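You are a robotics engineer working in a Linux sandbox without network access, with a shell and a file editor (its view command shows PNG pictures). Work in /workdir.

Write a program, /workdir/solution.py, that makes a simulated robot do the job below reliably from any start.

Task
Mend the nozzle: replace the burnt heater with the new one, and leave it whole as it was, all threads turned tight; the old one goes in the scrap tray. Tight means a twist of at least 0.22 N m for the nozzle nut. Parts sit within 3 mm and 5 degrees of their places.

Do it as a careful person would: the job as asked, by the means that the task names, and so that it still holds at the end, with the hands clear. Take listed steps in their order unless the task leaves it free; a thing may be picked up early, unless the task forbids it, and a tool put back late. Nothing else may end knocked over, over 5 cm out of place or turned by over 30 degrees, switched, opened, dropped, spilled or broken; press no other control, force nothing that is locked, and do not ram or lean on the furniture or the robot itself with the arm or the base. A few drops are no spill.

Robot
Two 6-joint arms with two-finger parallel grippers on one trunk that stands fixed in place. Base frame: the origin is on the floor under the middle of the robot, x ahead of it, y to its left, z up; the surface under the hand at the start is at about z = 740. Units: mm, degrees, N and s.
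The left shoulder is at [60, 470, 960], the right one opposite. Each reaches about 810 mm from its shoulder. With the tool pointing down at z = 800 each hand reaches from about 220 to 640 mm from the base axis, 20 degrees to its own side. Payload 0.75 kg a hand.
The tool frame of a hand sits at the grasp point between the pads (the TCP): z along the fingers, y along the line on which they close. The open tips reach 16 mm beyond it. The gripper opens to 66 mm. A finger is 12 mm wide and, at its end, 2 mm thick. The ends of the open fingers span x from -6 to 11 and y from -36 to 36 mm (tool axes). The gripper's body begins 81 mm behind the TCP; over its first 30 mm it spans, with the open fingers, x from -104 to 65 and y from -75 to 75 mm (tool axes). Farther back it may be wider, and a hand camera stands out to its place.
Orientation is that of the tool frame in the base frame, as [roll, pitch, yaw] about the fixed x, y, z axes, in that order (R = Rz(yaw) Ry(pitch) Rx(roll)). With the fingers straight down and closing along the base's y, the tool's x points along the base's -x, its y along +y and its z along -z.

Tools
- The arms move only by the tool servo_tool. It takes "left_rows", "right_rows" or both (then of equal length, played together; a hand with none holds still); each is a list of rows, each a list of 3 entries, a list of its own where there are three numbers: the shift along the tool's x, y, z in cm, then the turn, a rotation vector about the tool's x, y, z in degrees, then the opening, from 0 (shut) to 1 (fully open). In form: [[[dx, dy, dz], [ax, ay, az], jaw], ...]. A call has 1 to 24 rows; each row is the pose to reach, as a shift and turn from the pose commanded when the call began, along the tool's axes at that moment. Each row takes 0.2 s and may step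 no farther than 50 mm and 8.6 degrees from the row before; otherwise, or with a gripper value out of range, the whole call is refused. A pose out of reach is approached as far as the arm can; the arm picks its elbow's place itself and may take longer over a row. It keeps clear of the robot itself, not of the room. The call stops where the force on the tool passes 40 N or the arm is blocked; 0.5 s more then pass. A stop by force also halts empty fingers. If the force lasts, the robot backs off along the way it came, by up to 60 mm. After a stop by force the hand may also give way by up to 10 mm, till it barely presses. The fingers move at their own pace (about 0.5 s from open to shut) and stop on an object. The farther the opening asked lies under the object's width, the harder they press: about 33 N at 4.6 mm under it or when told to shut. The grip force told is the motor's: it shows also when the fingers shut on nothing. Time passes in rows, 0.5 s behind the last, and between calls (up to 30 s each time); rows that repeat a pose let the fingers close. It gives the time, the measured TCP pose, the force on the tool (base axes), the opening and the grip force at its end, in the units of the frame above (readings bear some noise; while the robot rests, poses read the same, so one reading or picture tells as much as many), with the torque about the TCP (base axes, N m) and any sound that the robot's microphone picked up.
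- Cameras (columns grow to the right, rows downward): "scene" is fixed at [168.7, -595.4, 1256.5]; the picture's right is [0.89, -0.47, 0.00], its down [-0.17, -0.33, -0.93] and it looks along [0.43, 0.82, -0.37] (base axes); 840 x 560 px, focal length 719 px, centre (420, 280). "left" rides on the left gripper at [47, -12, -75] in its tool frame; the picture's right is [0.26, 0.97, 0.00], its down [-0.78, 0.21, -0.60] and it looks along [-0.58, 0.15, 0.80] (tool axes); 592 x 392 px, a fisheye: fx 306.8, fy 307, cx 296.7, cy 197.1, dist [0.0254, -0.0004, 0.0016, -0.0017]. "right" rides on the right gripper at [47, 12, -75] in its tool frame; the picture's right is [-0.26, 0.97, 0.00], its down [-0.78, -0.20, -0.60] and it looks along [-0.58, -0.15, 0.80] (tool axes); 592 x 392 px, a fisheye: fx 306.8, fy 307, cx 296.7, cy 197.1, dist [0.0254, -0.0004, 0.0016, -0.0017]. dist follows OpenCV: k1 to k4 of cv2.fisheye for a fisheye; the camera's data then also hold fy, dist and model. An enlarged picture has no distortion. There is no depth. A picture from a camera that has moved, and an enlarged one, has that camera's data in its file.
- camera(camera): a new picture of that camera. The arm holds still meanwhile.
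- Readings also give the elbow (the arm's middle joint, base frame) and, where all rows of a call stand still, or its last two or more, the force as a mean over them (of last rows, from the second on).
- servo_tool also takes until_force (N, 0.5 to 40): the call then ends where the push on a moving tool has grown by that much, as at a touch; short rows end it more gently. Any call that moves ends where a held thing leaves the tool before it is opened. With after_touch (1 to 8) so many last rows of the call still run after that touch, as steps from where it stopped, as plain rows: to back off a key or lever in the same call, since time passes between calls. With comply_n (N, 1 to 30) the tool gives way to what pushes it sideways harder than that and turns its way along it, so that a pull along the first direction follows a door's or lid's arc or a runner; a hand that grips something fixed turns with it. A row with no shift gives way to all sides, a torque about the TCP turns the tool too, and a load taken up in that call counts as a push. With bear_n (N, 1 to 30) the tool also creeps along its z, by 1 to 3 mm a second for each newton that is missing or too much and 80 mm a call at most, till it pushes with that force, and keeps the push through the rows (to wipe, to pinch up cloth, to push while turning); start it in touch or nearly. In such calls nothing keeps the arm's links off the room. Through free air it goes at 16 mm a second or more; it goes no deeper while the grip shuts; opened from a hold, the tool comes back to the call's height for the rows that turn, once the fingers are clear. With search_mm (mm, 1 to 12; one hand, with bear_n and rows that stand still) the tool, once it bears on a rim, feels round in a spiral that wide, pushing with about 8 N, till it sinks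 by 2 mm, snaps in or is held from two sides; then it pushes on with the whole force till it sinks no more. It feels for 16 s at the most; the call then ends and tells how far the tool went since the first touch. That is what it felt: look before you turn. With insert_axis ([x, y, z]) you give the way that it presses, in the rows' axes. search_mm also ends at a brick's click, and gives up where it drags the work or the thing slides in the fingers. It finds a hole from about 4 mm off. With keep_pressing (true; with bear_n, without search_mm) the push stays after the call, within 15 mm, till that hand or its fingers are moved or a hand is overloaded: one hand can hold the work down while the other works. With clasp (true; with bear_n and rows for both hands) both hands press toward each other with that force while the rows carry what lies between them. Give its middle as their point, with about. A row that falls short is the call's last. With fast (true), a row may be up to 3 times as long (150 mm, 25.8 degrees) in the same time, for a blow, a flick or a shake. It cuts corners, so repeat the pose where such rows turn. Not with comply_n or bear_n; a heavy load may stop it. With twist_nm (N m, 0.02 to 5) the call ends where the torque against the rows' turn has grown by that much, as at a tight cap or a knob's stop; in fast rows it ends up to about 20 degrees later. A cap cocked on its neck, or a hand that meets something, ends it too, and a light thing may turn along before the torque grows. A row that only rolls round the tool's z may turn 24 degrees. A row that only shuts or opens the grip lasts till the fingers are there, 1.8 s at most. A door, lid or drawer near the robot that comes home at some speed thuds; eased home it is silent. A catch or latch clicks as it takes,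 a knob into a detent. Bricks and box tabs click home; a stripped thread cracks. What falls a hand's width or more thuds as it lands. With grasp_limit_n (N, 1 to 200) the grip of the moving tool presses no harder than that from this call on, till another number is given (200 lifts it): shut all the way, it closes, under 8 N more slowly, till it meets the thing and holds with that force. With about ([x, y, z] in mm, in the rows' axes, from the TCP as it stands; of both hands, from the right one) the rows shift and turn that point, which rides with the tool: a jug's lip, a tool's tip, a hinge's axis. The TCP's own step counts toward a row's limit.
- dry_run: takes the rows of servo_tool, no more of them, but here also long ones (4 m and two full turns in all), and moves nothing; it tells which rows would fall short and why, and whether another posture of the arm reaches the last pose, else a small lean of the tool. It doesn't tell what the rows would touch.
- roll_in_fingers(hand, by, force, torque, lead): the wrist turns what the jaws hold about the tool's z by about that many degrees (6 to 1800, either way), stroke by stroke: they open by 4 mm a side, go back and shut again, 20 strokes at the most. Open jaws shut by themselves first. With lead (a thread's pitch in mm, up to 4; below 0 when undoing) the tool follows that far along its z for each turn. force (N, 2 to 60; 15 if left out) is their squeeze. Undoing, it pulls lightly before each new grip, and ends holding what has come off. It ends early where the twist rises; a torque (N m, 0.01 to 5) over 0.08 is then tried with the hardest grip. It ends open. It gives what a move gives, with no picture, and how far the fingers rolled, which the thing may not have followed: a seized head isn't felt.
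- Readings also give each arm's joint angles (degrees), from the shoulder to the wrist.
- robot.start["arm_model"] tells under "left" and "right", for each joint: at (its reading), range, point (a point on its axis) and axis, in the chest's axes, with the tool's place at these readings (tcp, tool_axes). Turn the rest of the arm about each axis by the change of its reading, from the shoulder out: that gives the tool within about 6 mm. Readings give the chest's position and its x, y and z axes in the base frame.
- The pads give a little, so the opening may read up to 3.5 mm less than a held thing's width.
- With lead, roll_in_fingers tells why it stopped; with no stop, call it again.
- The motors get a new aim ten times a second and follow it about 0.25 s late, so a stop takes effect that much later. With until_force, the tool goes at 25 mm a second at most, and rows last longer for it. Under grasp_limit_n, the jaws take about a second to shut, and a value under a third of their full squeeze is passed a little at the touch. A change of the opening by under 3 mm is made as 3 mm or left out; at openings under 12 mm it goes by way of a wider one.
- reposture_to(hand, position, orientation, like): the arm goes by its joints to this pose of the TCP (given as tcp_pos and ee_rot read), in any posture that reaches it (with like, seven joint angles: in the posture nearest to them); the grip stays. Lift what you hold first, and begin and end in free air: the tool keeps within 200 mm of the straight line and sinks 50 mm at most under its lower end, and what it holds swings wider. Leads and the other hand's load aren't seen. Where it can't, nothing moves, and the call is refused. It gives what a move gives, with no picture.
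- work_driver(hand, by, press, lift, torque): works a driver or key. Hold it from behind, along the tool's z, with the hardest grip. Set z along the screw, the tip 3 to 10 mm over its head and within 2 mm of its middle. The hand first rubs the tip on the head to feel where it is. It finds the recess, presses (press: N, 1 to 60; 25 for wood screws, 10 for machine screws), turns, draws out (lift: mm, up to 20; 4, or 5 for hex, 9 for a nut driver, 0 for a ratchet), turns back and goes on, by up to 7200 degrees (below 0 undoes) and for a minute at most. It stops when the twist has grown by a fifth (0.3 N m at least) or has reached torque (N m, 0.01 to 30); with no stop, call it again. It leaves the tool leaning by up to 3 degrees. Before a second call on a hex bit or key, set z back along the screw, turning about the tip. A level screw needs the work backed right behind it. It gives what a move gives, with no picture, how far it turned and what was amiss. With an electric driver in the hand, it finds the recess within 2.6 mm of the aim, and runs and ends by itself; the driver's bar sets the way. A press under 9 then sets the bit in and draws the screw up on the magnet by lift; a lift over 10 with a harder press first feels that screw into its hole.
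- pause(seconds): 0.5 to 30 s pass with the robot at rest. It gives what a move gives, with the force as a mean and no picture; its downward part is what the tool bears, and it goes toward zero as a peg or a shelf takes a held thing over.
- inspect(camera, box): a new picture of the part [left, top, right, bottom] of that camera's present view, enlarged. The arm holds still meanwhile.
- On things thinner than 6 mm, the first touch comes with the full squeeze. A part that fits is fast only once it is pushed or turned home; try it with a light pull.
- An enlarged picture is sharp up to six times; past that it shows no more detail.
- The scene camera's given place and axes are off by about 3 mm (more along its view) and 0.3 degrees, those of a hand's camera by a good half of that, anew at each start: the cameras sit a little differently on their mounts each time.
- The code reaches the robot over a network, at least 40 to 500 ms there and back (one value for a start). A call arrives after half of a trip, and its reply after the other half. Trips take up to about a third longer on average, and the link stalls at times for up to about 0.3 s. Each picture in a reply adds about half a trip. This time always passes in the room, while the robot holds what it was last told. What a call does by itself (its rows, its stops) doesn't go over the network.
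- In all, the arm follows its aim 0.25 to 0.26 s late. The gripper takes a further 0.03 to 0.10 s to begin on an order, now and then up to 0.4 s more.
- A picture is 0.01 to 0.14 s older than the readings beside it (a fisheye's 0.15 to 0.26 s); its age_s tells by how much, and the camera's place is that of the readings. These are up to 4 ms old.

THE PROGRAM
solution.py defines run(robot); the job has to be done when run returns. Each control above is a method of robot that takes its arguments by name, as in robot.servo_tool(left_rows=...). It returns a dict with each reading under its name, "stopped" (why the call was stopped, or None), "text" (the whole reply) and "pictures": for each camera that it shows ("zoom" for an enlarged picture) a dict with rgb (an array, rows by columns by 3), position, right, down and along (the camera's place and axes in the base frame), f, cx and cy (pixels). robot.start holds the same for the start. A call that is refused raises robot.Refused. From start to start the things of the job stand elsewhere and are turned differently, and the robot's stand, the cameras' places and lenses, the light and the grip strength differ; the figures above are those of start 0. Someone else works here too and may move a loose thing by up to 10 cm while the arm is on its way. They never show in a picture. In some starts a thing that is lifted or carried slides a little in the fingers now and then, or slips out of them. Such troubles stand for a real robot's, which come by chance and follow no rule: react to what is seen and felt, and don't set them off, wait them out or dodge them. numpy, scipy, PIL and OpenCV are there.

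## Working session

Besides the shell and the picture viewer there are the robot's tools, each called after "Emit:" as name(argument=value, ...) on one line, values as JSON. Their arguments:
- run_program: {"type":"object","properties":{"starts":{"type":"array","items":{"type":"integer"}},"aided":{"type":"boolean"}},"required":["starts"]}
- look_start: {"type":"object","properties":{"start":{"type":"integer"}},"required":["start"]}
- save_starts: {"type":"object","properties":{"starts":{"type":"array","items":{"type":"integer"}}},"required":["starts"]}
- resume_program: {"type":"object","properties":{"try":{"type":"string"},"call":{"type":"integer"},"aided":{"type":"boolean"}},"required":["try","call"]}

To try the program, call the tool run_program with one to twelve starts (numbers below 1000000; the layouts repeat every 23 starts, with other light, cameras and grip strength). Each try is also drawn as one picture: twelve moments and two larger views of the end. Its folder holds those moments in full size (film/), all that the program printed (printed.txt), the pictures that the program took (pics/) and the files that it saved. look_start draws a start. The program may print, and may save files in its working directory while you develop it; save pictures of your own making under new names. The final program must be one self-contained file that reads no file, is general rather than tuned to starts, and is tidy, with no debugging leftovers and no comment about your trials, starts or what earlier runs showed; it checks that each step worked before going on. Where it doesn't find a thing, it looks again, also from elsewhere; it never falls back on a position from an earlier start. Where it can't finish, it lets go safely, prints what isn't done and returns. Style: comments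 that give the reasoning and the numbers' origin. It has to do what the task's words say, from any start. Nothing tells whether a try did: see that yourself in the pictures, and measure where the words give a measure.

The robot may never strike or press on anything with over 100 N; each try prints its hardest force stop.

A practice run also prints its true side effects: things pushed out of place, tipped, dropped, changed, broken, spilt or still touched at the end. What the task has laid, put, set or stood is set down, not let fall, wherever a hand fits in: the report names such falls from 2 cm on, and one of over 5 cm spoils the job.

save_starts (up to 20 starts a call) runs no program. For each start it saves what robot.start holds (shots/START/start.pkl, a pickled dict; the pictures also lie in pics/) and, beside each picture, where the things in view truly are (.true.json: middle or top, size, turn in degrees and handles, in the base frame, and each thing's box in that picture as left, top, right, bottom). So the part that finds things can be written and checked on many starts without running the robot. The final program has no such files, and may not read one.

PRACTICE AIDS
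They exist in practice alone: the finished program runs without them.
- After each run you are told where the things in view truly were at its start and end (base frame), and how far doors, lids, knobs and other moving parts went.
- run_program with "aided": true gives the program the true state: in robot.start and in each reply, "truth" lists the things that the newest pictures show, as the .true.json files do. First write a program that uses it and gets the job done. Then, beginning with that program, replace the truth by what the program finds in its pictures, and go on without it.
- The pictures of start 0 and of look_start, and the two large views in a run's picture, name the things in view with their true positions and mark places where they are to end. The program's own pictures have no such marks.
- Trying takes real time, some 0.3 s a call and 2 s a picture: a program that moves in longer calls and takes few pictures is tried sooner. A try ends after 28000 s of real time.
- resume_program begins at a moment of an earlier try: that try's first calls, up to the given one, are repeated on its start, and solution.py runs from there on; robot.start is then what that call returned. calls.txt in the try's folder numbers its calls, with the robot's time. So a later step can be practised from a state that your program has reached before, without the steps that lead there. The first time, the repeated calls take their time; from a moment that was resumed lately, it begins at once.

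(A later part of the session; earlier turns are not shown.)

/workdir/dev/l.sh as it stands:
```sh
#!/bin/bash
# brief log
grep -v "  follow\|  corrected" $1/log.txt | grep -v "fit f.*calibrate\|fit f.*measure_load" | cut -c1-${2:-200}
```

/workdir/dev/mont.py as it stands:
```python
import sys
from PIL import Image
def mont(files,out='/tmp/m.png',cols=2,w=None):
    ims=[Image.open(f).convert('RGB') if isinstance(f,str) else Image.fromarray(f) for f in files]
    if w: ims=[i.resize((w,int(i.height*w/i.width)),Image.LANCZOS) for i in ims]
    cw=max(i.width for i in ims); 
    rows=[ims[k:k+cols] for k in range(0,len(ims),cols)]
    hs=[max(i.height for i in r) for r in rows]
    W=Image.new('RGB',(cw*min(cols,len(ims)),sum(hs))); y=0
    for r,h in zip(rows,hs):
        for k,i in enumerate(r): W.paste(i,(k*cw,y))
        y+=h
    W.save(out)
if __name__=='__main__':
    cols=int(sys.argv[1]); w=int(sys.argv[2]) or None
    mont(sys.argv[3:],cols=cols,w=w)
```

```bash
cd /workdir && for s in 1 4 6 7 8 9 10 11; do echo "== $s"; grep -h "tighten\|TROUBLE" runs/015_start$s/log.txt | cut -c1-150; grep breakaway runs/015_start$s/printed.txt; done
```

```text
== 1
[857s #335] NOTE tighten -0.13 114.56 116.10 [  0.26   0.98 141.12] 32.40
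[858s #336] NOTE tighten -0.44 114.67 117.60 [  0.26   1.08 141.12] 32.40
breakaway 0.10 0.10 0.12 0.12 0.19 0.20 0.28 0.25 0.33 0.34 0.34 0.31 0.29 0.27 0.22 0.21 0.19 0.20 0.15 0.15 0.16 0.13 0.15 0.08 0.07 0.10
== 4
[276s #109] NOTE TROUBLE as the burnt heater sits in the fingers, the hand can't bring it there
[727s #309] NOTE tighten -0.06 -70.06 -68.75 [  1.18   0.94 140.86] 32.70
[728s #310] NOTE tighten -0.05 -68.96 -67.25 [  0.88   0.84 140.86] 32.40
[729s #311] NOTE tighten -0.14 -67.44 -65.75 [  0.88   0.84 140.86] 32.40
[730s #312] NOTE tighten -0.15 -66.15 -64.25 [  0.88   0.84 140.86] 32.40
[731s #313] NOTE tighten -0.19 -64.31 -62.75 [  0.98   0.84 140.86] 32.20
[732s #314] NOTE tighten -0.23 -63.29 -61.25 [  0.98   0.94 140.86] 32.20
[733s #315] NOTE tighten -0.20 -61.76 -59.75 [  0.98   0.94 140.86] 32.20
[734s #316] NOTE tighten -0.26 -60.44 -58.25 [  0.98   0.94 140.86] 32.20
[735s #317] NOTE tighten -0.26 -59.22 -56.75 [  0.98   0.94 140.86] 32.20
[736s #318] NOTE tighten -0.31 -57.79 -55.25 [  1.08   0.94 140.86] 32.20
[738s #319] NOTE tighten -0.34 -56.21 -53.75 [  1.08   0.94 140.86] 32.20
[738s #320] NOTE tighten -0.37 -54.68 -52.25 [  1.08   0.94 140.86] 32.20
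[739s #321] NOTE tighten -0.36 -53.26 -50.75 [  1.08   0.94 140.86] 32.20
[740s #322] NOTE tighten -0.42 -52.00 -49.25 [  1.08   0.94 140.86] 32.20
breakaway 0.25 0.37 0.33 0.26 0.24 0.20 0.25 0.22 0.19 0.17 0.14 0.14 0.13 0.09 0.12 0.10 0.07 0.07 0.05 0.04 0.04 0.04 0.04 0.02 0.07 0.07
== 6
[323s #136] NOTE TROUBLE the right arm was stopped: stopped in row 1 (right hand): the held thing left the tool; the commanded pose is now the measure
[773s #354] NOTE tighten -0.07 -55.13 -53.50 [  0.17  -0.27 139.44] 32.40
[774s #355] NOTE tighten -0.24 -54.14 -52.00 [  0.17  -0.27 139.44] 32.40
[775s #356] NOTE tighten -0.23 -52.51 -50.50 [  0.17  -0.27 139.44] 32.40
[776s #357] NOTE tighten -0.28 -51.22 -49.00 [  0.37  -0.27 139.44] 32.40
[777s #358] NOTE tighten -0.33 -49.63 -47.50 [  0.37  -0.27 139.44] 32.40
[778s #359] NOTE tighten -0.32 -48.54 -46.00 [  0.37  -0.37 139.44] 32.40
[778s #360] NOTE tighten -0.41 -47.13 -44.50 [  0.47  -0.37 139.44] 32.40
breakaway 0.18 0.33 0.30 0.24 0.24 0.28 0.19 0.17 0.21 0.17 0.17 0.19 0.12 0.13 0.09 0.14 0.06 0.07 0.11 0.05 0.07 0.03 0.04 0.08 0.03 0.04
== 7
[715s #305] NOTE tighten -0.11 -44.55 -42.76 [ -2.14  -3.57 140.82] 32.20
[716s #306] NOTE tighten -0.20 -43.49 -41.26 [ -2.14  -3.57 140.82] 32.20
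[716s #307] NOTE tighten -0.22 -41.93 -39.76 [ -2.14  -3.57 140.82] 32.20
[717s #308] NOTE tighten -0.27 -40.52 -38.26 [ -2.14  -3.57 140.82] 32.20
[718s #309] NOTE tighten -0.28 -39.35 -36.76 [ -2.14  -3.57 140.82] 32.20
[719s #310] NOTE tighten -0.34 -37.85 -35.26 [ -2.14  -3.57 140.82] 32.20
[720s #311] NOTE tighten -0.37 -36.32 -33.76 [ -2.14  -3.57 140.82] 32.50
[721s #312] NOTE tighten -0.39 -34.91 -32.26 [ -2.14  -3.57 140.82] 32.50
[755s #330] NOTE tighten -0.12 -149.42 -147.81 [ -1.9   -3.54 145.92] 32.50
[756s #331] NOTE tighten -0.45 -149.31 -146.31 [ -2.    -3.54 146.02] 32.50
breakaway 0.24 0.40 0.42 0.47 0.50 0.39 0.43 0.43 0.27 0.32 0.29 0.26 0.26 0.18 0.19 0.13 0.13 0.15 0.11 0.14 0.11 0.13 0.08 0.08 0.13 0.05
== 8
[630s #254] NOTE TROUBLE the nozzle nut is not where it was
[900s #359] NOTE tighten -0.17 -71.54 -69.24 [  0.23   0.2  140.14] 32.20
[901s #360] NOTE tighten -0.24 -70.18 -67.74 [  0.23   0.2  140.14] 32.20
[902s #361] NOTE tighten -0.22 -68.77 -66.24 [  0.23   0.2  140.14] 32.20
[903s #362] NOTE tighten -0.23 -67.27 -64.74 [  0.23   0.2  140.14] 32.20
[904s #363] NOTE tighten -0.29 -66.07 -63.24 [  0.23   0.2  140.14] 32.20
[905s #364] NOTE tighten -0.34 -64.50 -61.74 [  0.13   0.2  140.14] 32.20
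[907s #365] NOTE tighten -0.31 -63.23 -60.24 [  0.23   0.3  140.04] 32.20
[908s #366] NOTE tighten -0.38 -61.72 -58.74 [  0.13   0.3  140.14] 32.20
[909s #367] NOTE tighten -0.37 -60.45 -57.24 [  0.13   0.2  140.14] 32.20
[910s #368] NOTE tighten -0.43 -59.24 -55.74 [  0.13   0.3  140.24] 32.20
breakaway 0.20 0.36 0.32 0.32 0.29 0.23 0.24 0.20 0.21 0.20 0.16 0.12 0.14 0.14 0.10 0.08 0.10 0.04 0.06 0.09 0.05 0.05 0.05 0.01 0.07 0.05
== 9
[673s #325] NOTE tighten -0.17 -55.04 -53.44 [  1.32  -0.88 142.19] 32.20
[674s #326] NOTE tighten -0.23 -53.93 -51.94 [  1.32  -0.88 142.09] 32.20
[674s #327] NOTE tighten -0.23 -52.44 -50.44 [  1.32  -0.88 142.09] 32.20
[675s #328] NOTE tighten -0.25 -51.13 -48.94 [  1.32  -0.88 142.09] 32.20
[676s #329] NOTE tighten -0.31 -49.74 -47.44 [  1.32  -0.88 142.09] 32.20
[677s #330] NOTE tighten -0.34 -48.23 -45.94 [  1.42  -0.88 142.09] 32.20
[678s #331] NOTE tighten -0.35 -47.03 -44.44 [  1.52  -0.88 141.99] 32.20
[678s #332] NOTE tighten -0.41 -45.55 -42.94 [  1.22  -0.88 142.09] 32.20
breakaway 0.19 0.32 0.32 0.30 0.27 0.26 0.25 0.22 0.21 0.18 0.18 0.13 0.07 0.05 0.08 0.21 0.28 0.32 0.29 0.30 0.28 0.24 0.22 0.18 0.20 0.18
== 10
[717s #303] NOTE tighten -0.09 -59.14 -57.51 [  0.63  -1.46 140.83] 32.30
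[718s #304] NOTE tighten -0.21 -58.02 -56.01 [  0.53  -1.56 140.93] 32.30
[718s #305] NOTE tighten -0.23 -56.70 -54.51 [  0.53  -1.56 140.93] 32.30
[719s #306] NOTE tighten -0.24 -55.24 -53.01 [  0.63  -1.56 141.03] 32.30
[720s #307] NOTE tighten -0.30 -54.04 -51.51 [  0.74  -1.46 140.83] 32.30
[721s #308] NOTE tighten -0.30 -52.35 -50.01 [  0.74  -1.36 140.73] 32.30
[722s #309] NOTE tighten -0.30 -51.16 -48.51 [  0.63  -1.46 141.03] 32.30
[723s #310] NOTE tighten -0.35 -49.66 -47.01 [  0.84  -1.36 140.83] 32.30
[724s #311] NOTE tighten -0.41 -48.14 -45.51 [  0.74  -1.46 140.83] 32.30
[761s #329] NOTE tighten -0.07 -148.37 -146.56 [  3.55   1.52 144.34] 32.80
[762s #330] NOTE tighten -0.15 -147.01 -145.06 [  3.65   1.72 144.44] 32.60
[762s #331] NOTE tighten -0.23 -145.71 -143.56 [  3.65   1.82 144.44] 32.60
[763s #332] NOTE tighten -0.28 -144.61 -142.06 [  3.75   1.93 144.44] 32.60
[764s #333] NOTE tighten -0.34 -143.12 -140.56 [  3.85   1.93 144.44] 32.60
[765s #334] NOTE tighten -0.35 -141.69 -139.06 [  3.85   2.03 144.44] 32.60
[766s #335] NOTE tighten -0.36 -140.37 -137.56 [  3.95   2.13 144.34] 32.60
[767s #336] NOTE tighten -0.43 -139.28 -136.06 [  3.95   2.13 144.44] 32.60
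breakaway 0.19 0.30 0.34 0.29 0.28 0.30 0.24 0.20 0.23 0.18 0.14 0.18 0.14 0.15 0.10 0.13 0.09 0.09 0.10 0.02 0.04 0.06 0.02 0.07 0.05 0.08
== 11
[823s #310] NOTE tighten -0.12 -74.06 -72.36 [  1.29  -1.37 140.89] 33.30
[824s #311] NOTE tighten -0.23 -72.71 -70.86 [  1.39  -1.37 140.89] 33.30
[825s #312] NOTE tighten -0.17 -71.23 -69.36 [  1.39  -1.37 140.79] 33.30
[826s #313] NOTE tighten -0.24 -69.94 -67.86 [  1.39  -1.27 140.79] 33.30
[827s #314] NOTE tighten -0.26 -68.41 -66.36 [  1.39  -1.27 140.79] 33.30
[828s #315] NOTE tighten -0.33 -67.07 -64.86 [  1.39  -1.27 140.79] 33.30
[830s #316] NOTE tighten -0.30 -65.87 -63.36 [  1.69  -1.27 140.79] 33.30
[831s #317] NOTE tighten -0.27 -63.80 -61.86 [  1.69  -1.17 140.69] 33.30
[832s #318] NOTE tighten -0.26 -62.51 -60.36 [  1.79  -1.17 140.69] 33.30
[833s #319] NOTE tighten -0.22 -60.81 -58.86 [  1.69  -1.07 140.79] 32.90
[834s #320] NOTE tighten -0.05 -58.92 -57.36 [  1.49  -1.17 140.79] 32.90
[836s #321] NOTE tighten -0.12 -57.38 -55.86 [  1.39  -1.17 140.69] 32.60
[837s #322] NOTE tighten -0.14 -56.10 -54.36 [  1.09  -1.17 140.79] 32.60
[838s #323] NOTE tighten -0.21 -55.09 -52.86 [  1.49  -1.17 140.69] 32.60
breakaway 0.12 0.25 0.27 0.25 0.21 0.23 0.20 0.16 0.13 0.17 0.11 0.10 0.09 0.03 0.08 0.08 0.07 0.07 0.07 0.08 0.04 0.04 0.04 0.11 0.06 0.02
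```

```bash
cd /workdir && for s in 1 4 6 7 8 9 10 11; do echo "== $s"; grep -h "find_on_post\|on post" runs/015_start$s/log.txt | cut -c1-170; done
```

```text
== 1
[57s #20] fit f013 find_on_post<nut_height nozzle nut 0.71 [487.32  97.14 859.48] axis [0.36 0.12] share 1.00
[57s #20] NOTE on post nozzle nut 119.48
[193s #77] fit f016 find_on_post<nut_height nozzle nut 0.68 [487.26  96.82 865.28] axis [0.27 0.11] share 1.00
[193s #77] NOTE on post nozzle nut 125.28
[538s #210] fit f050 find_on_post<thread_on new heater 0.55 [487.39  96.72 792.24] axis [-0.14  0.18] share 1.00
[538s #210] NOTE on post new heater 52.24
[631s #251] fit f063 find_on_post<thread_on cover tube 0.61 [486.98  96.68 792.22] axis [-0.1   0.06] share 1.00
[631s #251] NOTE on post cover tube 52.22
[718s #288] fit f076 find_on_post<thread_on nozzle nut 0.68 [486.86  97.4  865.65] axis [ 0.3  -0.05] share 1.00
[718s #288] NOTE on post nozzle nut 125.65
[726s #291] fit f078 find_on_post<nut_height nozzle nut 0.70 [487.44  97.1  865.52] axis [0.49 0.16] share 1.00
[726s #291] NOTE on post nozzle nut 125.52
[866s #343] fit f081 find_on_post<nut_height nozzle nut 0.69 [488.09  96.8  859.3 ] axis [ 0.42 -0.34] share 1.00
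[866s #343] NOTE on post nozzle nut 119.30
[883s #347] fit f083 find_on_post<nut_height nozzle nut 0.68 [487.63  96.97 859.01] axis [ 0.36 -0.12] share 1.00
[883s #347] NOTE on post nozzle nut 119.01
== 4
[55s #22] fit f015 find_on_post<nut_height nozzle nut 0.69 [487.99 194.29 859.1 ] axis [0.4  0.21] share 1.00
[55s #22] NOTE on post nozzle nut 119.10
[161s #65] fit f018 find_on_post<nut_height nozzle nut 0.68 [487.37 194.99 865.09] axis [0.13 0.03] share 1.00
[161s #65] NOTE on post nozzle nut 125.09
[431s #183] fit f050 find_on_post<thread_on new heater 0.54 [487.84 194.33 792.29] axis [-0.18 -0.06] share 1.00
[431s #183] NOTE on post new heater 52.29
[513s #221] fit f063 find_on_post<thread_on cover tube 0.61 [488.14 194.29 792.22] axis [-0.09  0.03] share 1.00
[513s #221] NOTE on post cover tube 52.22
[597s #261] fit f076 find_on_post<thread_on nozzle nut 0.67 [487.38 194.56 865.52] axis [0.2  0.06] share 1.00
[597s #261] NOTE on post nozzle nut 125.52
[604s #264] fit f078 find_on_post<nut_height nozzle nut 0.68 [487.94 194.32 865.39] axis [ 0.3  -0.19] share 1.00
[604s #264] NOTE on post nozzle nut 125.39
[748s #329] fit f081 find_on_post<nut_height nozzle nut 0.67 [487.83 194.2  859.23] axis [ 0.48 -0.39] share 1.00
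[748s #329] NOTE on post nozzle nut 119.23
[766s #333] fit f083 find_on_post<nut_height nozzle nut 0.67 [488.03 194.35 858.99] axis [ 0.43 -0.15] share 1.00
[766s #333] NOTE on post nozzle nut 118.99
== 6
[44s #20] fit f013 find_on_post<nut_height nozzle nut 0.71 [491.49  97.74 858.79] axis [0.42 0.17] share 1.00
[44s #20] NOTE on post nozzle nut 118.79
[138s #63] fit f016 find_on_post<nut_height nozzle nut 0.71 [491.01  97.16 864.99] axis [ 0.18 -0.09] share 1.00
[138s #63] NOTE on post nozzle nut 124.99
[468s #215] fit f067 find_on_post<thread_on new heater 0.60 [491.61  97.99 792.08] axis [-0.04  0.16] share 1.00
[468s #215] NOTE on post new heater 52.08
[554s #258] fit f080 find_on_post<thread_on cover tube 0.67 [492.11  97.71 792.39] axis [-0.17  0.11] share 1.00
[554s #258] NOTE on post cover tube 52.39
[639s #301] fit f093 find_on_post<thread_on nozzle nut 0.71 [491.4   97.88 865.18] axis [0.29 0.15] share 1.00
[639s #301] NOTE on post nozzle nut 125.18
[646s #304] fit f095 find_on_post<nut_height nozzle nut 0.72 [491.55  97.56 865.39] axis [0.33 0.09] share 1.00
[646s #304] NOTE on post nozzle nut 125.39
[785s #367] fit f098 find_on_post<nut_height nozzle nut 0.69 [492.01  97.74 859.23] axis [ 0.29 -0.3 ] share 1.00
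[785s #367] NOTE on post nozzle nut 119.23
[804s #372] fit f100 find_on_post<nut_height nozzle nut 0.69 [491.71  97.64 858.98] axis [ 0.25 -0.11] share 1.00
[804s #372] NOTE on post nozzle nut 118.98
== 7
[46s #18] fit f011 find_on_post<nut_height nozzle nut 0.73 [ 493.54 -144.58  859.17] axis [0.2  0.17] share 1.00
[46s #18] NOTE on post nozzle nut 119.17
[151s #62] fit f014 find_on_post<nut_height nozzle nut 0.75 [ 492.06 -145.18  864.25] axis [-0.26 -0.4 ] share 1.00
[151s #62] NOTE on post nozzle nut 124.25
[427s #180] fit f048 find_on_post<thread_on new heater 0.58 [ 492.94 -144.98  792.01] axis [ 0.06 -0.2 ] share 1.00
[427s #180] NOTE on post new heater 52.01
[515s #221] fit f061 find_on_post<thread_on cover tube 0.64 [ 493.94 -144.56  792.32] axis [-0.18 -0.16] share 1.00
[515s #221] NOTE on post cover tube 52.32
[589s #256] fit f074 find_on_post<thread_on nozzle nut 0.73 [ 492.8  -144.53  865.13] axis [0.39 0.28] share 1.00
[589s #256] NOTE on post nozzle nut 125.13
[597s #259] fit f076 find_on_post<nut_height nozzle nut 0.75 [ 493.28 -144.76  865.2 ] axis [0.34 0.36] share 1.00
[597s #259] NOTE on post nozzle nut 125.20
[728s #319] fit f079 find_on_post<nut_height nozzle nut 0.74 [ 495.19 -143.79  861.81] axis [1.11 0.54] share 1.00
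[728s #319] NOTE on post nozzle nut 121.81
[764s #338] fit f082 find_on_post<nut_height nozzle nut 0.75 [ 494.71 -143.67  858.94] axis [1.11 0.05] share 1.00
[764s #338] NOTE on post nozzle nut 118.94
[782s #342] fit f084 find_on_post<nut_height nozzle nut 0.74 [ 494.34 -144.22  858.16] axis [ 0.3 -0.1] share 1.00
[782s #342] NOTE on post nozzle nut 118.16
== 8
[51s #19] fit f012 find_on_post<nut_height nozzle nut 0.69 [489.84 -99.33 859.15] axis [0.3  0.04] share 1.00
[51s #19] NOTE on post nozzle nut 119.15
[191s #75] fit f015 find_on_post<nut_height nozzle nut 0.70 [ 488.37 -100.02  864.21] axis [-0.72  0.01] share 1.00
[191s #75] NOTE on post nozzle nut 124.21
[523s #209] fit f049 find_on_post<thread_on new heater 0.55 [490.16 -99.46 791.77] axis [-0.12 -0.02] share 1.00
[523s #209] NOTE on post new heater 51.77
[616s #250] fit f062 find_on_post<thread_on cover tube 0.61 [490.14 -98.99 791.97] axis [-0.29 -0.1 ] share 1.00
[616s #250] NOTE on post cover tube 51.97
[740s #301] fit f092 find_on_post<thread_on nozzle nut 0.70 [489.71 -99.36 865.19] axis [0.19 0.14] share 1.00
[740s #301] NOTE on post nozzle nut 125.19
[748s #304] fit f094 find_on_post<nut_height nozzle nut 0.70 [489.8  -98.85 865.31] axis [ 0.3  -0.01] share 1.00
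[748s #304] NOTE on post nozzle nut 125.31
[918s #375] fit f097 find_on_post<nut_height nozzle nut 0.72 [488.68 -99.96 860.48] axis [2.51 1.4 ] share 1.00
[918s #375] NOTE on post nozzle nut 120.48
[938s #379] fit f099 find_on_post<nut_height nozzle nut 0.71 [487.97 -99.8  860.15] axis [2.16 1.39] share 1.00
[938s #379] NOTE on post nozzle nut 120.15
== 9
[44s #20] fit f013 find_on_post<nut_height nozzle nut 0.70 [489.67  98.48 859.02] axis [0.4  0.03] share 1.00
[44s #20] NOTE on post nozzle nut 119.02
[144s #68] fit f016 find_on_post<nut_height nozzle nut 0.70 [490.21  98.31 865.38] axis [0.32 0.05] share 1.00
[144s #68] NOTE on post nozzle nut 125.38
[403s #189] fit f050 find_on_post<thread_on new heater 0.56 [489.85  98.13 792.25] axis [-0.12  0.13] share 1.00
[403s #189] NOTE on post new heater 52.25
[477s #231] fit f063 find_on_post<thread_on cover tube 0.64 [490.09  98.4  792.2 ] axis [-0.08  0.04] share 1.00
[477s #231] NOTE on post cover tube 52.20
[553s #274] fit f076 find_on_post<thread_on nozzle nut 0.68 [490.01  98.35 865.74] axis [ 0.22 -0.01] share 1.00
[553s #274] NOTE on post nozzle nut 125.74
[560s #277] fit f078 find_on_post<nut_height nozzle nut 0.69 [490.55  98.13 866.77] axis [0.23 0.14] share 1.00
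[560s #277] NOTE on post nozzle nut 126.77
[685s #339] fit f081 find_on_post<nut_height nozzle nut 0.68 [490.93  98.39 859.23] axis [-0.25 -0.61] share 1.00
[685s #339] NOTE on post nozzle nut 119.23
[702s #344] fit f083 find_on_post<nut_height nozzle nut 0.68 [490.28  98.31 859.05] axis [ 0.45 -0.05] share 1.00
[702s #344] NOTE on post nozzle nut 119.05
== 10
[48s #20] fit f013 find_on_post<nut_height nozzle nut 0.69 [538.26 150.74 859.51] axis [0.51 0.15] share 1.00
[48s #20] NOTE on post nozzle nut 119.51
[145s #63] fit f016 find_on_post<nut_height nozzle nut 0.70 [538.86 150.54 865.37] axis [0.65 0.22] share 1.00
[145s #63] NOTE on post nozzle nut 125.37
[442s #188] fit f050 find_on_post<thread_on new heater 0.53 [538.76 150.87 791.96] axis [-0.15  0.1 ] share 1.00
[442s #188] NOTE on post new heater 51.96
[509s #219] fit f063 find_on_post<thread_on cover tube 0.56 [538.11 150.49 792.79] axis [-0.31  0.  ] share 1.00
[509s #219] NOTE on post cover tube 52.79
[581s #254] fit f076 find_on_post<thread_on nozzle nut 0.67 [538.13 151.06 865.48] axis [0.28 0.16] share 1.00
[581s #254] NOTE on post nozzle nut 125.48
[588s #257] fit f078 find_on_post<nut_height nozzle nut 0.69 [538.65 150.67 865.16] axis [0.65 0.12] share 1.00
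[588s #257] NOTE on post nozzle nut 125.16
[732s #318] fit f081 find_on_post<nut_height nozzle nut 0.65 [541.35 150.77 860.58] axis [-1.19  0.83] share 1.00
[732s #318] NOTE on post nozzle nut 120.58
[775s #343] fit f084 find_on_post<nut_height nozzle nut 0.68 [539.44 150.65 859.57] axis [ 0.87 -0.17] share 1.00
[775s #343] NOTE on post nozzle nut 119.57
[795s #349] fit f086 find_on_post<nut_height nozzle nut 0.67 [539.05 150.73 859.02] axis [ 0.33 -0.37] share 1.00
[795s #349] NOTE on post nozzle nut 119.02
== 11
[48s #16] fit f009 find_on_post<nut_height nozzle nut 0.68 [487.67  94.45 858.94] axis [ 0.17 -0.33] share 1.00
[48s #16] NOTE on post nozzle nut 118.94
[160s #59] fit f012 find_on_post<nut_height nozzle nut 0.70 [487.02  94.3  865.11] axis [0.21 0.15] share 1.00
[160s #59] NOTE on post nozzle nut 125.11
[485s #183] fit f046 find_on_post<thread_on new heater 0.59 [487.79  94.83 791.85] axis [-0.11  0.16] share 1.00
[485s #183] NOTE on post new heater 51.85
[596s #226] fit f059 find_on_post<thread_on cover tube 0.64 [487.76  94.11 792.17] axis [-0.23  0.07] share 1.00
[596s #226] NOTE on post cover tube 52.17
[683s #262] fit f072 find_on_post<thread_on nozzle nut 0.69 [487.26  94.96 865.41] axis [0.25 0.27] share 1.00
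[683s #262] NOTE on post nozzle nut 125.41
[691s #265] fit f074 find_on_post<nut_height nozzle nut 0.70 [487.93  94.56 865.25] axis [ 0.24 -0.21] share 1.00
[691s #265] NOTE on post nozzle nut 125.25
[846s #330] fit f077 find_on_post<nut_height nozzle nut 0.70 [488.16  94.58 859.26] axis [ 0.27 -0.47] share 1.00
[846s #330] NOTE on post nozzle nut 119.26
[864s #335] fit f079 find_on_post<nut_height nozzle nut 0.68 [487.89  94.7  859.13] axis [ 0.18 -0.29] share 1.00
[864s #335] NOTE on post nozzle nut 119.13
```

```bash
cd /workdir && python3 dev/mont.py 3 620 runs/015_start7/f078.jpg runs/015_start7/f079.jpg runs/015_start8/f096.jpg runs/015_start8/f097.jpg runs/015_start10/f080.jpg runs/015_start10/f081.jpg; grep -A4 "f078\|f075" runs/015_start7/log.txt | cut -c1-220; grep -A3 "f096\|f093" runs/015_start8/log.txt | cut -c1-220
```

```text
[597s #258] fit f075 sight<calibrate nozzle 0.71 [ 491.4  -142.42  738.74] axis [ 0.59 -0.76] share 1.00
[597s #258]   corrected by [0.16 0.35 1.29] [-0.97 -0.01 -0.26] error [ 0.83 -0.9   1.89] [ 1.99  0.47 -5.17]
[597s #259] fit f076 find_on_post<nut_height nozzle nut 0.75 [ 493.28 -144.76  865.2 ] axis [0.34 0.36] share 1.00
[597s #259] NOTE on post nozzle nut 125.20
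[604s #260]   follow settle<screw 7 at [ 490.81 -147.12  895.49] miss [-0.39 -0.81 -1.3 ] way [-1  1  1  1 -1 -1] lag [-0.13  0.31  0.51 -0.02 -0.19  0.08]
--
[728s #318] fit f078 sight<calibrate nozzle 0.68 [ 493.59 -144.94  737.39] axis [-0.99 -0.25] share 1.00
[728s #318]   corrected by [ 3.2  -0.86  2.63] [0.39 0.95 0.19] error [ 3.82 -1.77  4.65] [ 2.27  1.48 -5.17]
[728s #319] fit f079 find_on_post<nut_height nozzle nut 0.74 [ 495.19 -143.79  861.81] axis [1.11 0.54] share 1.00
[728s #319] NOTE on post nozzle nut 121.81
[738s #320]   follow settle<screw 9 at [ 491.22 -148.22  893.75] miss [-0.02  0.02 -2.95] way [ 1  1  1 -1 -1  1] lag [ 0.17  0.48  0.46 -0.26 -0.3   1.24]
[748s #303] fit f093 sight<calibrate nozzle 0.69 [ 490.99 -101.25  739.52] axis [-0.37  0.44] share 0.99
[748s #303]   corrected by [0.26 0.51 0.48] [ 0.57 -0.   -0.13] error [ 0.31 -0.22  1.34] [0.9  0.36 1.69]
[748s #304] fit f094 find_on_post<nut_height nozzle nut 0.70 [489.8  -98.85 865.31] axis [ 0.3  -0.01] share 1.00
[748s #304] NOTE on post nozzle nut 125.31
--
[918s #374] fit f096 sight<calibrate nozzle 0.62 [489.29 -98.93 740.27] axis [-0.18 -0.11] share 0.97
[918s #374]   corrected by [ 0.75 -0.55 -0.28] [ 0.03  0.21 -0.02] error [ 0.89 -0.45  1.26] [0.9  0.59 1.64]
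[918s #375] fit f097 find_on_post<nut_height nozzle nut 0.72 [488.68 -99.96 860.48] axis [2.51 1.4 ] share 1.00
[918s #375] NOTE on post nozzle nut 120.48
```

View /tmp/m.png

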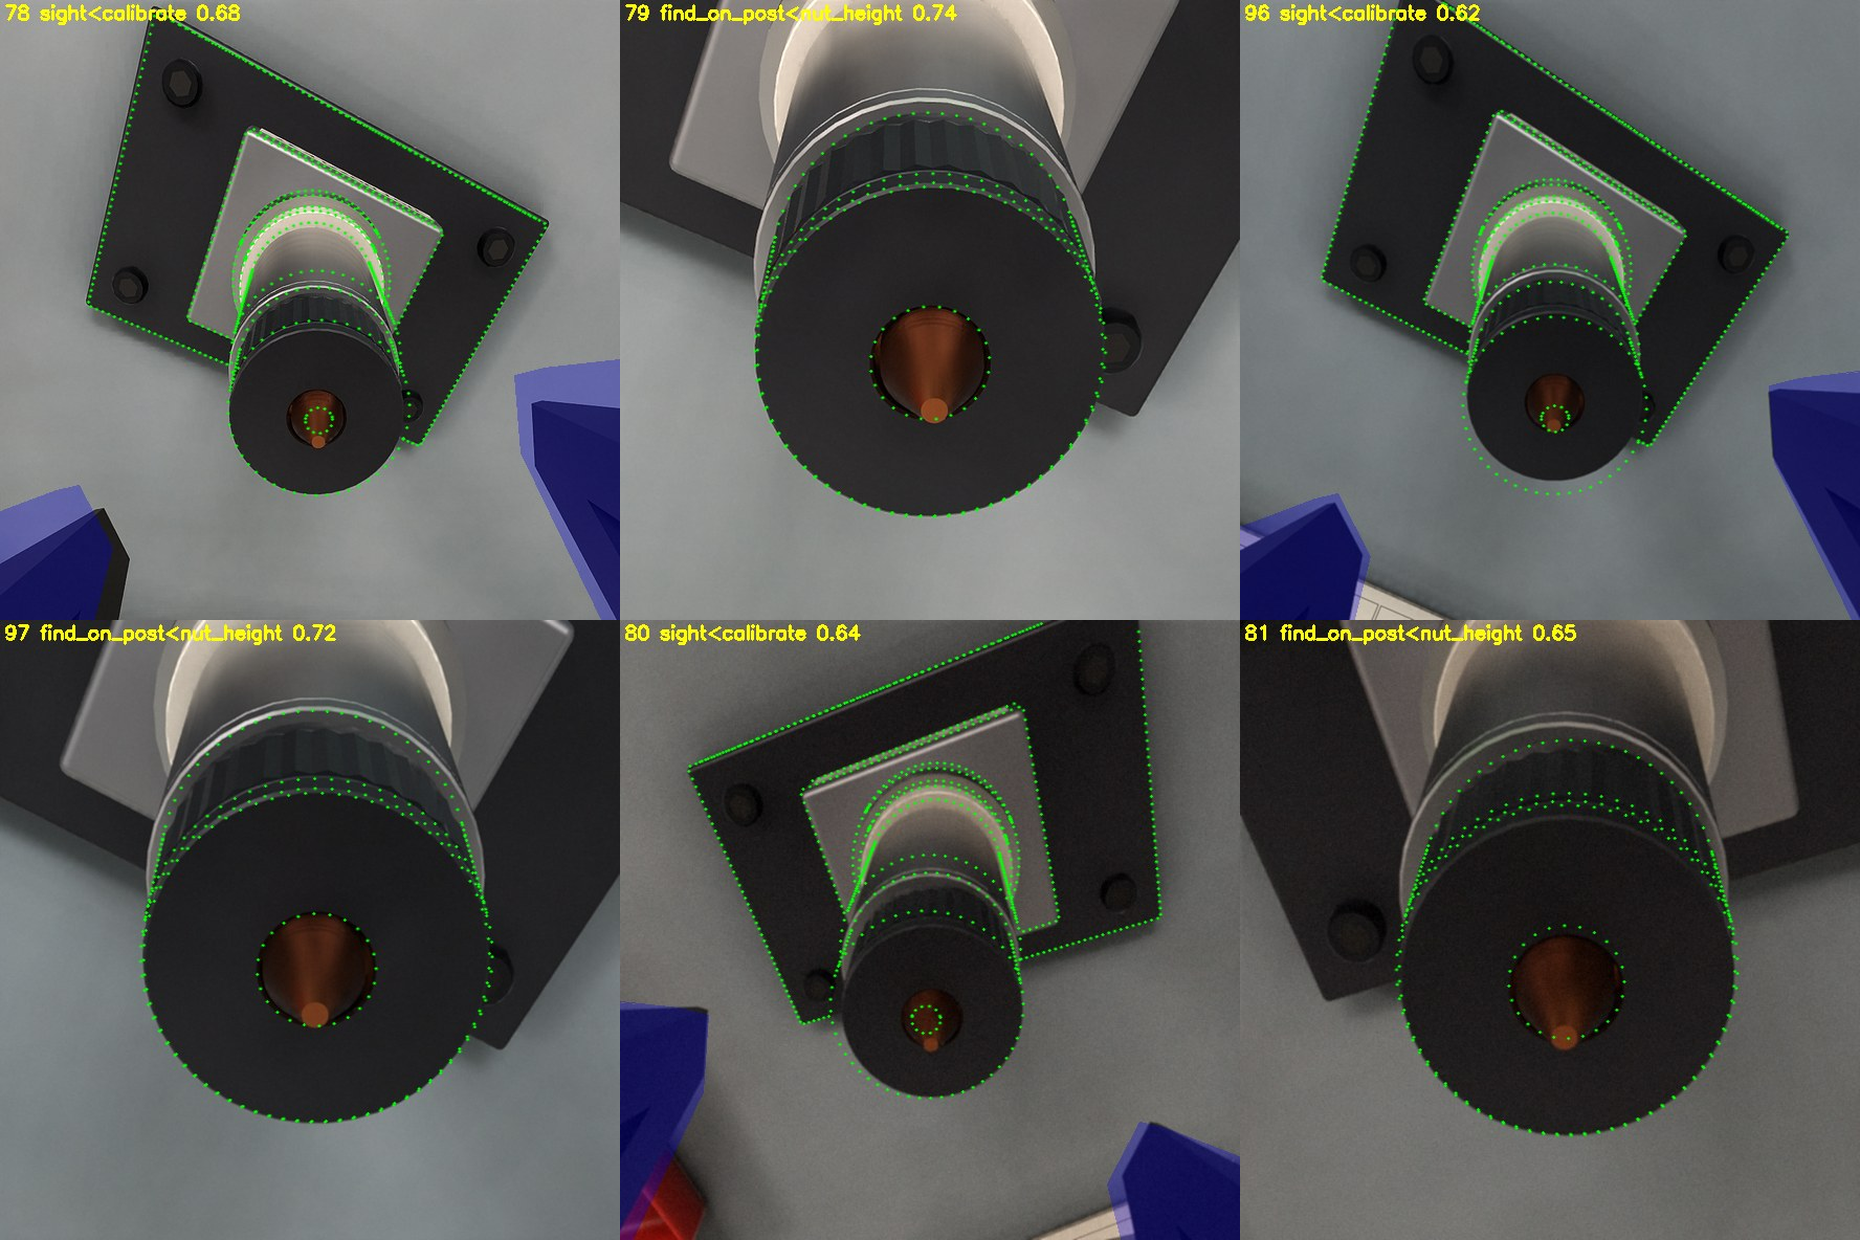

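```bash
cd /workdir && dev/l.sh runs/015_start4 190 | grep -B14 -A22 "TROUBLE"; echo ======; dev/l.sh runs/015_start8 190 | grep -B6 -A26 "TROUBLE"; echo =====;  dev/l.sh runs/015_start6 190 | grep -B6 -A36 "TROUBLE"
```

```text
[161s #65] fit f018 find_on_post<nut_height nozzle nut 0.68 [487.37 194.99 865.09] axis [0.13 0.03] share 1.00
[161s #65] NOTE on post nozzle nut 125.09
[169s #67] NOTE bring nozzle nut left tilt 15.00 from [487.69 194.42 877.59] [0. 0. 1.] to [361.61 225.69 752.5 ] [0. 0. 1.]
[187s #74]   held [-0.94 -1.45 -1.85] axis [-14.94  -0.14] was [-0.55  0.9  -1.36] [-14.82   0.  ] opening 33.10
[194s #76]   held [-0.98 -1.45 -1.8 ] axis [-14.96  -0.1 ] was [-0.94 -1.45 -1.85] [-14.94  -0.14] opening 33.10
[207s #83] fit f022 sight<examine nozzle nut 0.68 [362.66 224.84 740.11] axis [0.33 0.62] share 1.00
[207s #83] fit f023 examine<confirm nozzle nut 0.56 [362.49 225.15 765.51] axis [-0.26 -0.49] share 1.00
[214s #85] NOTE bring cover tube left tilt 15.00 from [487.69 194.42 825.5 ] [0. 0. 1.] to [436.61 350.69 773.5 ] [0. 0. 1.]
[233s #92]   held [ 0.46 -1.47 -1.27] axis [-14.26   0.04] was [-0.36  0.02 -0.84] [-14.85   0.14] opening 37.70
[239s #94]   held [ 0.42 -1.45 -1.24] axis [-14.22   0.01] was [ 0.46 -1.47 -1.27] [-14.26   0.04] opening 37.70
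[252s #101] fit f027 sight<examine cover tube 0.59 [436.38 347.29 741.25] axis [-0.13 -0.11] share 1.00
[252s #101] fit f028 examine<confirm cover tube 0.38 [434.05 347.53 811.34] axis [0.62 0.24] share 1.00
[252s #101] NOTE bring burnt heater left tilt 35.00 from [487.69 194.42 823.  ] [0. 0. 1.] to [555.53 -29.44 775.  ] [0. 0. 1.]
[276s #109]   held [ 0.7  -1.46 -0.73] axis [-33.87   0.21] was [-0.43  0.18 -0.1 ] [-34.75  -0.18] opening 29.00
[276s #109] NOTE TROUBLE as the burnt heater sits in the fingers, the hand can't bring it there
[296s #116]   held [ 0.7  -1.45 -0.7 ] axis [-33.86   0.18] was [ 0.7  -1.46 -0.73] [-33.87   0.21] opening 29.00
[311s #124] fit f032 sight<examine burnt heater 0.66 [343.46 321.11 738.16] axis [-0.25  0.49] share 1.00
[311s #124] NOTE bring burnt heater left tilt 35.00 from [343.33 321.38 769.15] [-0.    0.01  1.  ] to [555.53 -29.44 775.  ] [0. 0. 1.]
[314s #126] fit f033 sight<examine burnt heater 0.66 [343.86 320.98 738.02] axis [-0.31  0.49] share 1.00
[317s #128] fit f034 sight<examine burnt heater 0.73 [342.85 321.23 737.53] axis [0.15 0.62] share 1.00
[328s #133]   held [ 1.44 -1.57  0.52] axis [-35.32  -0.76] was [0.31 1.17 0.67] [-35.15  -0.35] opening 29.00
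[338s #136]   held [ 1.59 -1.56  0.5 ] axis [-35.37  -0.68] was [ 1.44 -1.57  0.52] [-35.32  -0.76] opening 29.00
[338s #137] fit f037 sight<examine scrap tray 0.77 [559.05 -40.83 738.01] axis [-0.36  0.01] share 0.70
[353s #144] fit f038 sight<examine burnt heater 0.54 [544.24 -41.02 744.3 ] axis [ 0.05 -0.7 ] share 1.00
[353s #145] fit f039 sight<examine scrap tray 0.73 [558.82 -41.82 739.47] axis [ 1.36 -0.36] share 0.98
[353s #145] NOTE bring new heater left tilt 15.00 from [608.89 140.43 774.21] [-0.01 -0.01  1.  ] to [487.69 194.42 823.  ] [0. 0. 1.]
[361s #147] fit f040 sight<examine new heater 0.63 [615.01 155.9  739.7 ] axis [-0.6  -1.65] share 1.00
[365s #149] fit f041 sight<examine new heater 0.65 [614.75 155.04 740.13] axis [-0.79 -1.45] share 1.00
[375s #154]   held [-0.02 -1.38  1.05] axis [-15.5    0.21] was [ 0.51  0.52 -0.06] [-14.93  -0.04] opening 29.20
[382s #156]   held [ 0.   -1.37  1.01] axis [-15.51   0.17] was [-0.02 -1.38  1.05] [-15.5    0.21] opening 29.20
[392s #161]   held [ 0.01 -1.39  1.02] axis [-15.54   0.2 ] was [ 0.   -1.37  1.01] [-15.51   0.17] opening 29.20
[411s #170] NOTE peck new heater 131.50 (-0.2, 0) -11.96 [ -0.52   0.64 119.54]
[411s #171]   held [ 0.01 -1.39  1.03] axis [-15.55   0.15] was [ 0.01 -1.39  1.02] [-15.54   0.2 ] opening 29.20
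[420s #175] NOTE peck new heater 117.00 (-0.2, 0) -12.15 [ -0.52   0.3  104.85]
[425s #177] NOTE seat -0.55
[431s #183] fit f050 find_on_post<thread_on new heater 0.54 [487.84 194.33 792.29] axis [-0.18 -0.06] share 1.00
[431s #183] NOTE on post new heater 52.29
======
[616s #250] fit f062 find_on_post<thread_on cover tube 0.61 [490.14 -98.99 791.97] axis [-0.29 -0.1 ] share 1.00
[616s #250] NOTE on post cover tube 51.97
[616s #250] NOTE bring nozzle nut right tilt 15.00 from [ 378.88 -197.37  753.81] [-0.  0.  1.] to [489.61 -99.23 877.5 ] [0. 0. 1.]
[626s #252] fit f063 sight<examine nozzle nut 0.67 [ 379.62 -197.38  739.85] axis [-0.18  0.42] share 1.00
[626s #252] fit f064 examine<confirm nozzle nut 0.56 [ 380.23 -196.75  764.06] axis [-1.05 -1.39] share 1.00
[630s #254] fit f065 sight<examine None
[630s #254] NOTE TROUBLE the nozzle nut is not where it was
[636s #257] fit f066 sight<search nozzle nut 0.10 [ 181.96 -101.38  757.02] axis [-56.84   7.21] share 1.00
[636s #258] fit f067 sight<search nozzle nut 0.19 [ 511.68 -136.94  757.13] axis [ 0.48 57.29] share 0.49
[636s #259] fit f068 sight<search nozzle nut 0.16 [589.33 244.42 739.99] axis [-0.    0.01] share 1.00
[636s #260] fit f069 sight<search nozzle nut 0.10 [157.33 -82.87 757.17] axis [57.29  0.77] share 1.00
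[636s #261] fit f070 sight<search nozzle nut 0.12 [184.68  67.24 757.06] axis [-56.36  10.32] share 0.62
[636s #262] fit f071 sight<search nozzle nut 0.23 [462.09 -64.57 757.15] axis [ 0.33 57.29] share 0.78
[636s #263] fit f072 sight<search nozzle nut 0.60 [ 340.48 -228.82  739.97] axis [-0.03  0.02] share 1.00
[636s #264] fit f073 sight<examine nozzle nut 0.68 [ 341.75 -231.74  739.39] axis [-2.94  6.44] share 1.00
[636s #264] fit f074 examine<search nozzle nut 0.64 [ 339.74 -228.21  766.33] axis [ 7.46 -9.22] share 1.00
[636s #265] fit f075 sight<search nozzle nut 0.12 [210.51  28.63 757.1 ] axis [-55.29  15.03] share 0.70
[636s #266] fit f076 sight<search nozzle nut 0.26 [466.09 -68.26 756.89] axis [ 0.47 57.29] share 0.64
[636s #267] fit f077 sight<search nozzle nut 0.43 [ 816.37 -118.03  757.11] axis [-10.48  56.33] share 0.73
[636s #268] fit f078 sight<examine nozzle nut 0.61 [ 835.62 -116.74  754.43] axis [-17.27  53.5 ] share 0.64
[636s #268] fit f079 examine<search nozzle nut 0.36 [830.6  -92.85 747.87] axis [ 17.27 -53.49] share 0.44
[636s #268] NOTE bring nozzle nut right tilt 15.00 from [ 341.11 -230.33  751.8 ] [-0.05  0.11  0.99] to [489.61 -99.23 877.5 ] [0. 0. 1.]
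[664s #270] fit f080 sight<examine nozzle nut 0.67 [ 336.86 -226.01  739.82] axis [-0.22  0.27] share 1.00
[664s #270] fit f081 examine<confirm nozzle nut 0.53 [ 337.47 -225.26  763.72] axis [-0.89 -1.25] share 1.00
[669s #272] fit f082 sight<examine nozzle nut 0.72 [ 335.74 -227.66  741.33] axis [ 0.11 -0.02] share 1.00
[669s #272] fit f083 examine<confirm nozzle nut 0.58 [ 336.08 -227.37  765.73] axis [-0.22 -0.08] share 1.00
[683s #278]   held [-0.57 -0.64  1.26] axis [-15.41   0.  ] was [ 1.21 -0.1  -0.09] [-15.35   0.  ] opening 33.10
[691s #280]   held [-0.58 -0.63  1.32] axis [-15.46  -0.03] was [-0.57 -0.64  1.26] [-15.41   0.  ] opening 33.10
[703s #284]   held [-0.57 -0.64  1.31] axis [-15.42  -0.08] was [-0.58 -0.63  1.32] [-15.46  -0.03] opening 33.10
[715s #287] NOTE peck nozzle nut 140.00 (-0.2, 0) -8.38 [  0.1   -0.71 131.62]
[716s #289]   held [-0.57 -0.64  1.32] axis [-15.44  -0.04] was [-0.57 -0.64  1.31] [-15.42  -0.08] opening 33.10
[731s #294] NOTE peck nozzle nut 131.50 (-0.2, 0) -6.32 [  0.96  -0.1  125.18]
[733s #295] NOTE seat -0.12
=====
[287s #121] fit f030 sight<examine burnt heater 0.67 [363.18  29.94 741.62] axis [0.12 0.67] share 1.00
[287s #121] NOTE bring burnt heater right tilt 15.00 from [363.25  30.31 772.62] [0.   0.01 1.  ] to [ 571.96 -119.14  775.  ] [0. 0. 1.]
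[307s #127] fit f033 sight<examine burnt heater 0.63 [366.06  29.27 741.49] axis [-0.31  0.22] share 1.00
[309s #129] fit f034 sight<examine burnt heater 0.67 [365.84  29.18 741.5 ] axis [-0.24  0.24] share 1.00
[320s #135]   held [ 1.66 -0.73 12.71] axis [-16.69  -1.16] was [-0.71 -0.34  0.12] [-15.4   -0.01] opening 30.80
[323s #136] STOPPED stopped in row 1 (right hand): the held thing left the tool; the commanded pose is now the measured one ['left_ft_force: [1.6, -0.6, -0.9]', 'left_opening: 65.9', 'left_g
[323s #136] NOTE TROUBLE the right arm was stopped: stopped in row 1 (right hand): the held thing left the tool; the commanded pose is now the measured one
[332s #143] fit f036 sight<search burnt heater 0.39 [460.28  23.9  755.08] axis [ 0.57 57.29] share 0.84
[332s #144] fit f037 sight<examine burnt heater 0.45 [479.37  31.79 717.28] axis [-5.27 55.9 ] share 1.00
[332s #145] fit f038 sight<search burnt heater 0.25 [539.47 442.7  755.18] axis [57.29 -0.63] share 1.00
[332s #146] fit f039 sight<search burnt heater 0.15 [173.79 -29.7  755.22] axis [ 0.67 57.29] share 0.48
[332s #147] fit f040 sight<search burnt heater 0.66 [364.67  19.12 744.22] axis [-0.27  0.28] share 1.00
[332s #148] fit f041 sight<examine burnt heater 0.68 [364.59  19.57 743.74] axis [ 0.   -0.07] share 1.00
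[332s #149] fit f042 sight<search burnt heater 0.24 [371.21 486.05 741.6 ] axis [-0.2   0.15] share 1.00
[332s #150] fit f043 sight<search burnt heater 0.15 [174.55  10.42 755.18] axis [ 0.62 57.29] share 0.50
[332s #151] fit f044 sight<search burnt heater 0.45 [465.66 145.12 755.07] axis [57.29 -0.71] share 0.58
[332s #152] fit f045 sight<examine burnt heater 0.34 [445.24 131.46 777.37] axis [57.28 -1.15] share 1.00
[332s #153] fit f046 sight<search burnt heater 0.19 [174.94  42.12 755.21] axis [ 0.79 57.29] share 1.00
[332s #154] fit f047 sight<search burnt heater 0.44 [464.1  144.98 755.14] axis [57.29 -0.65] share 0.60
[332s #155] fit f048 sight<examine burnt heater 0.32 [463.45 144.27 756.09] axis [57.15 -2.61] share 1.00
[332s #156] fit f049 sight<search burnt heater 0.30 [615.14 -71.69 755.14] axis [ 0.63 57.29] share 0.63
[332s #156] NOTE bring burnt heater right tilt 15.00 from [364.59  19.53 774.74] [ 0. -0.  1.] to [ 571.96 -119.14  775.  ] [0. 0. 1.]
[355s #158] fit f050 sight<examine burnt heater 0.65 [362.55  20.07 742.53] axis [ 0.05 -0.39] share 1.00
[359s #160] fit f051 sight<examine burnt heater 0.67 [362.69  20.48 741.37] axis [ 0.14 -0.19] share 1.00
[370s #166]   held [-0.56 -0.76  0.79] axis [-15.81   0.32] was [-0.01 -0.16  0.89] [-15.41   0.24] opening 28.90
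[376s #168]   held [ 0.27 -0.79  3.42] axis [-15.82  -0.07] was [-0.56 -0.76  0.79] [-15.81   0.32] opening 28.90
[376s #169] fit f054 sight<examine scrap tray 0.80 [ 559.98 -139.25  739.11] axis [ 0.39 -0.36] share 0.59
[391s #176] fit f055 sight<examine burnt heater 0.67 [ 560.   -133.53  746.94] axis [-0.32  0.08] share 1.00
[391s #177] fit f056 sight<examine scrap tray 0.70 [ 562.34 -140.05  740.32] axis [ 1.6  -0.15] share 0.97
[391s #177] NOTE bring new heater left tilt 15.00 from [497.91 266.99 775.28] [ 0.   -0.01  1.  ] to [491.53  97.75 823.  ] [0. 0. 1.]
[407s #182] fit f057 sight<examine new heater 0.66 [500.12 277.06 741.26] axis [-0.11  0.32] share 1.00
[409s #184] fit f058 sight<examine new heater 0.69 [499.13 276.67 741.67] axis [-0.17  0.72] share 1.00
[422s #191]   held [-1.09  1.11  1.5 ] axis [-14.83   0.15] was [-0.81 -0.37  0.38] [-14.72   0.01] opening 29.60
[429s #193]   held [-0.93  1.06  1.35] axis [-14.77   0.12] was [-1.09  1.11  1.5 ] [-14.83   0.15] opening 29.60
[439s #198]   held [-0.93  1.05  1.37] axis [-14.82   0.17] was [-0.93  1.06  1.35] [-14.77   0.12] opening 29.60
[451s #203] NOTE peck new heater 131.50 (-0.2, 0) -13.98 [ -1.1    0.9  117.52]
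[452s #205]   held [-1.08  1.08  1.52] axis [-14.78   0.2 ] was [-0.93  1.05  1.37] [-14.82   0.17] opening 29.60
[458s #207] NOTE peck new heater 117.00 (-0.2, 0) -12.27 [ -0.26   1.03 104.72]
[462s #209] NOTE seat -0.67
[468s #215] fit f067 find_on_post<thread_on new heater 0.60 [491.61  97.99 792.08] axis [-0.04  0.16] share 1.00
[468s #215] NOTE on post new heater 52.08
[468s #215] NOTE bring cover tube left tilt 15.00 from [329.38 121.06 776.75] [-0.    0.01  1.  ] to [491.53  97.75 825.5 ] [0. 0. 1.]
[475s #217] fit f068 sight<examine cover tube 0.64 [328.81 121.   743.18] axis [-0.04  0.49] share 1.00
```

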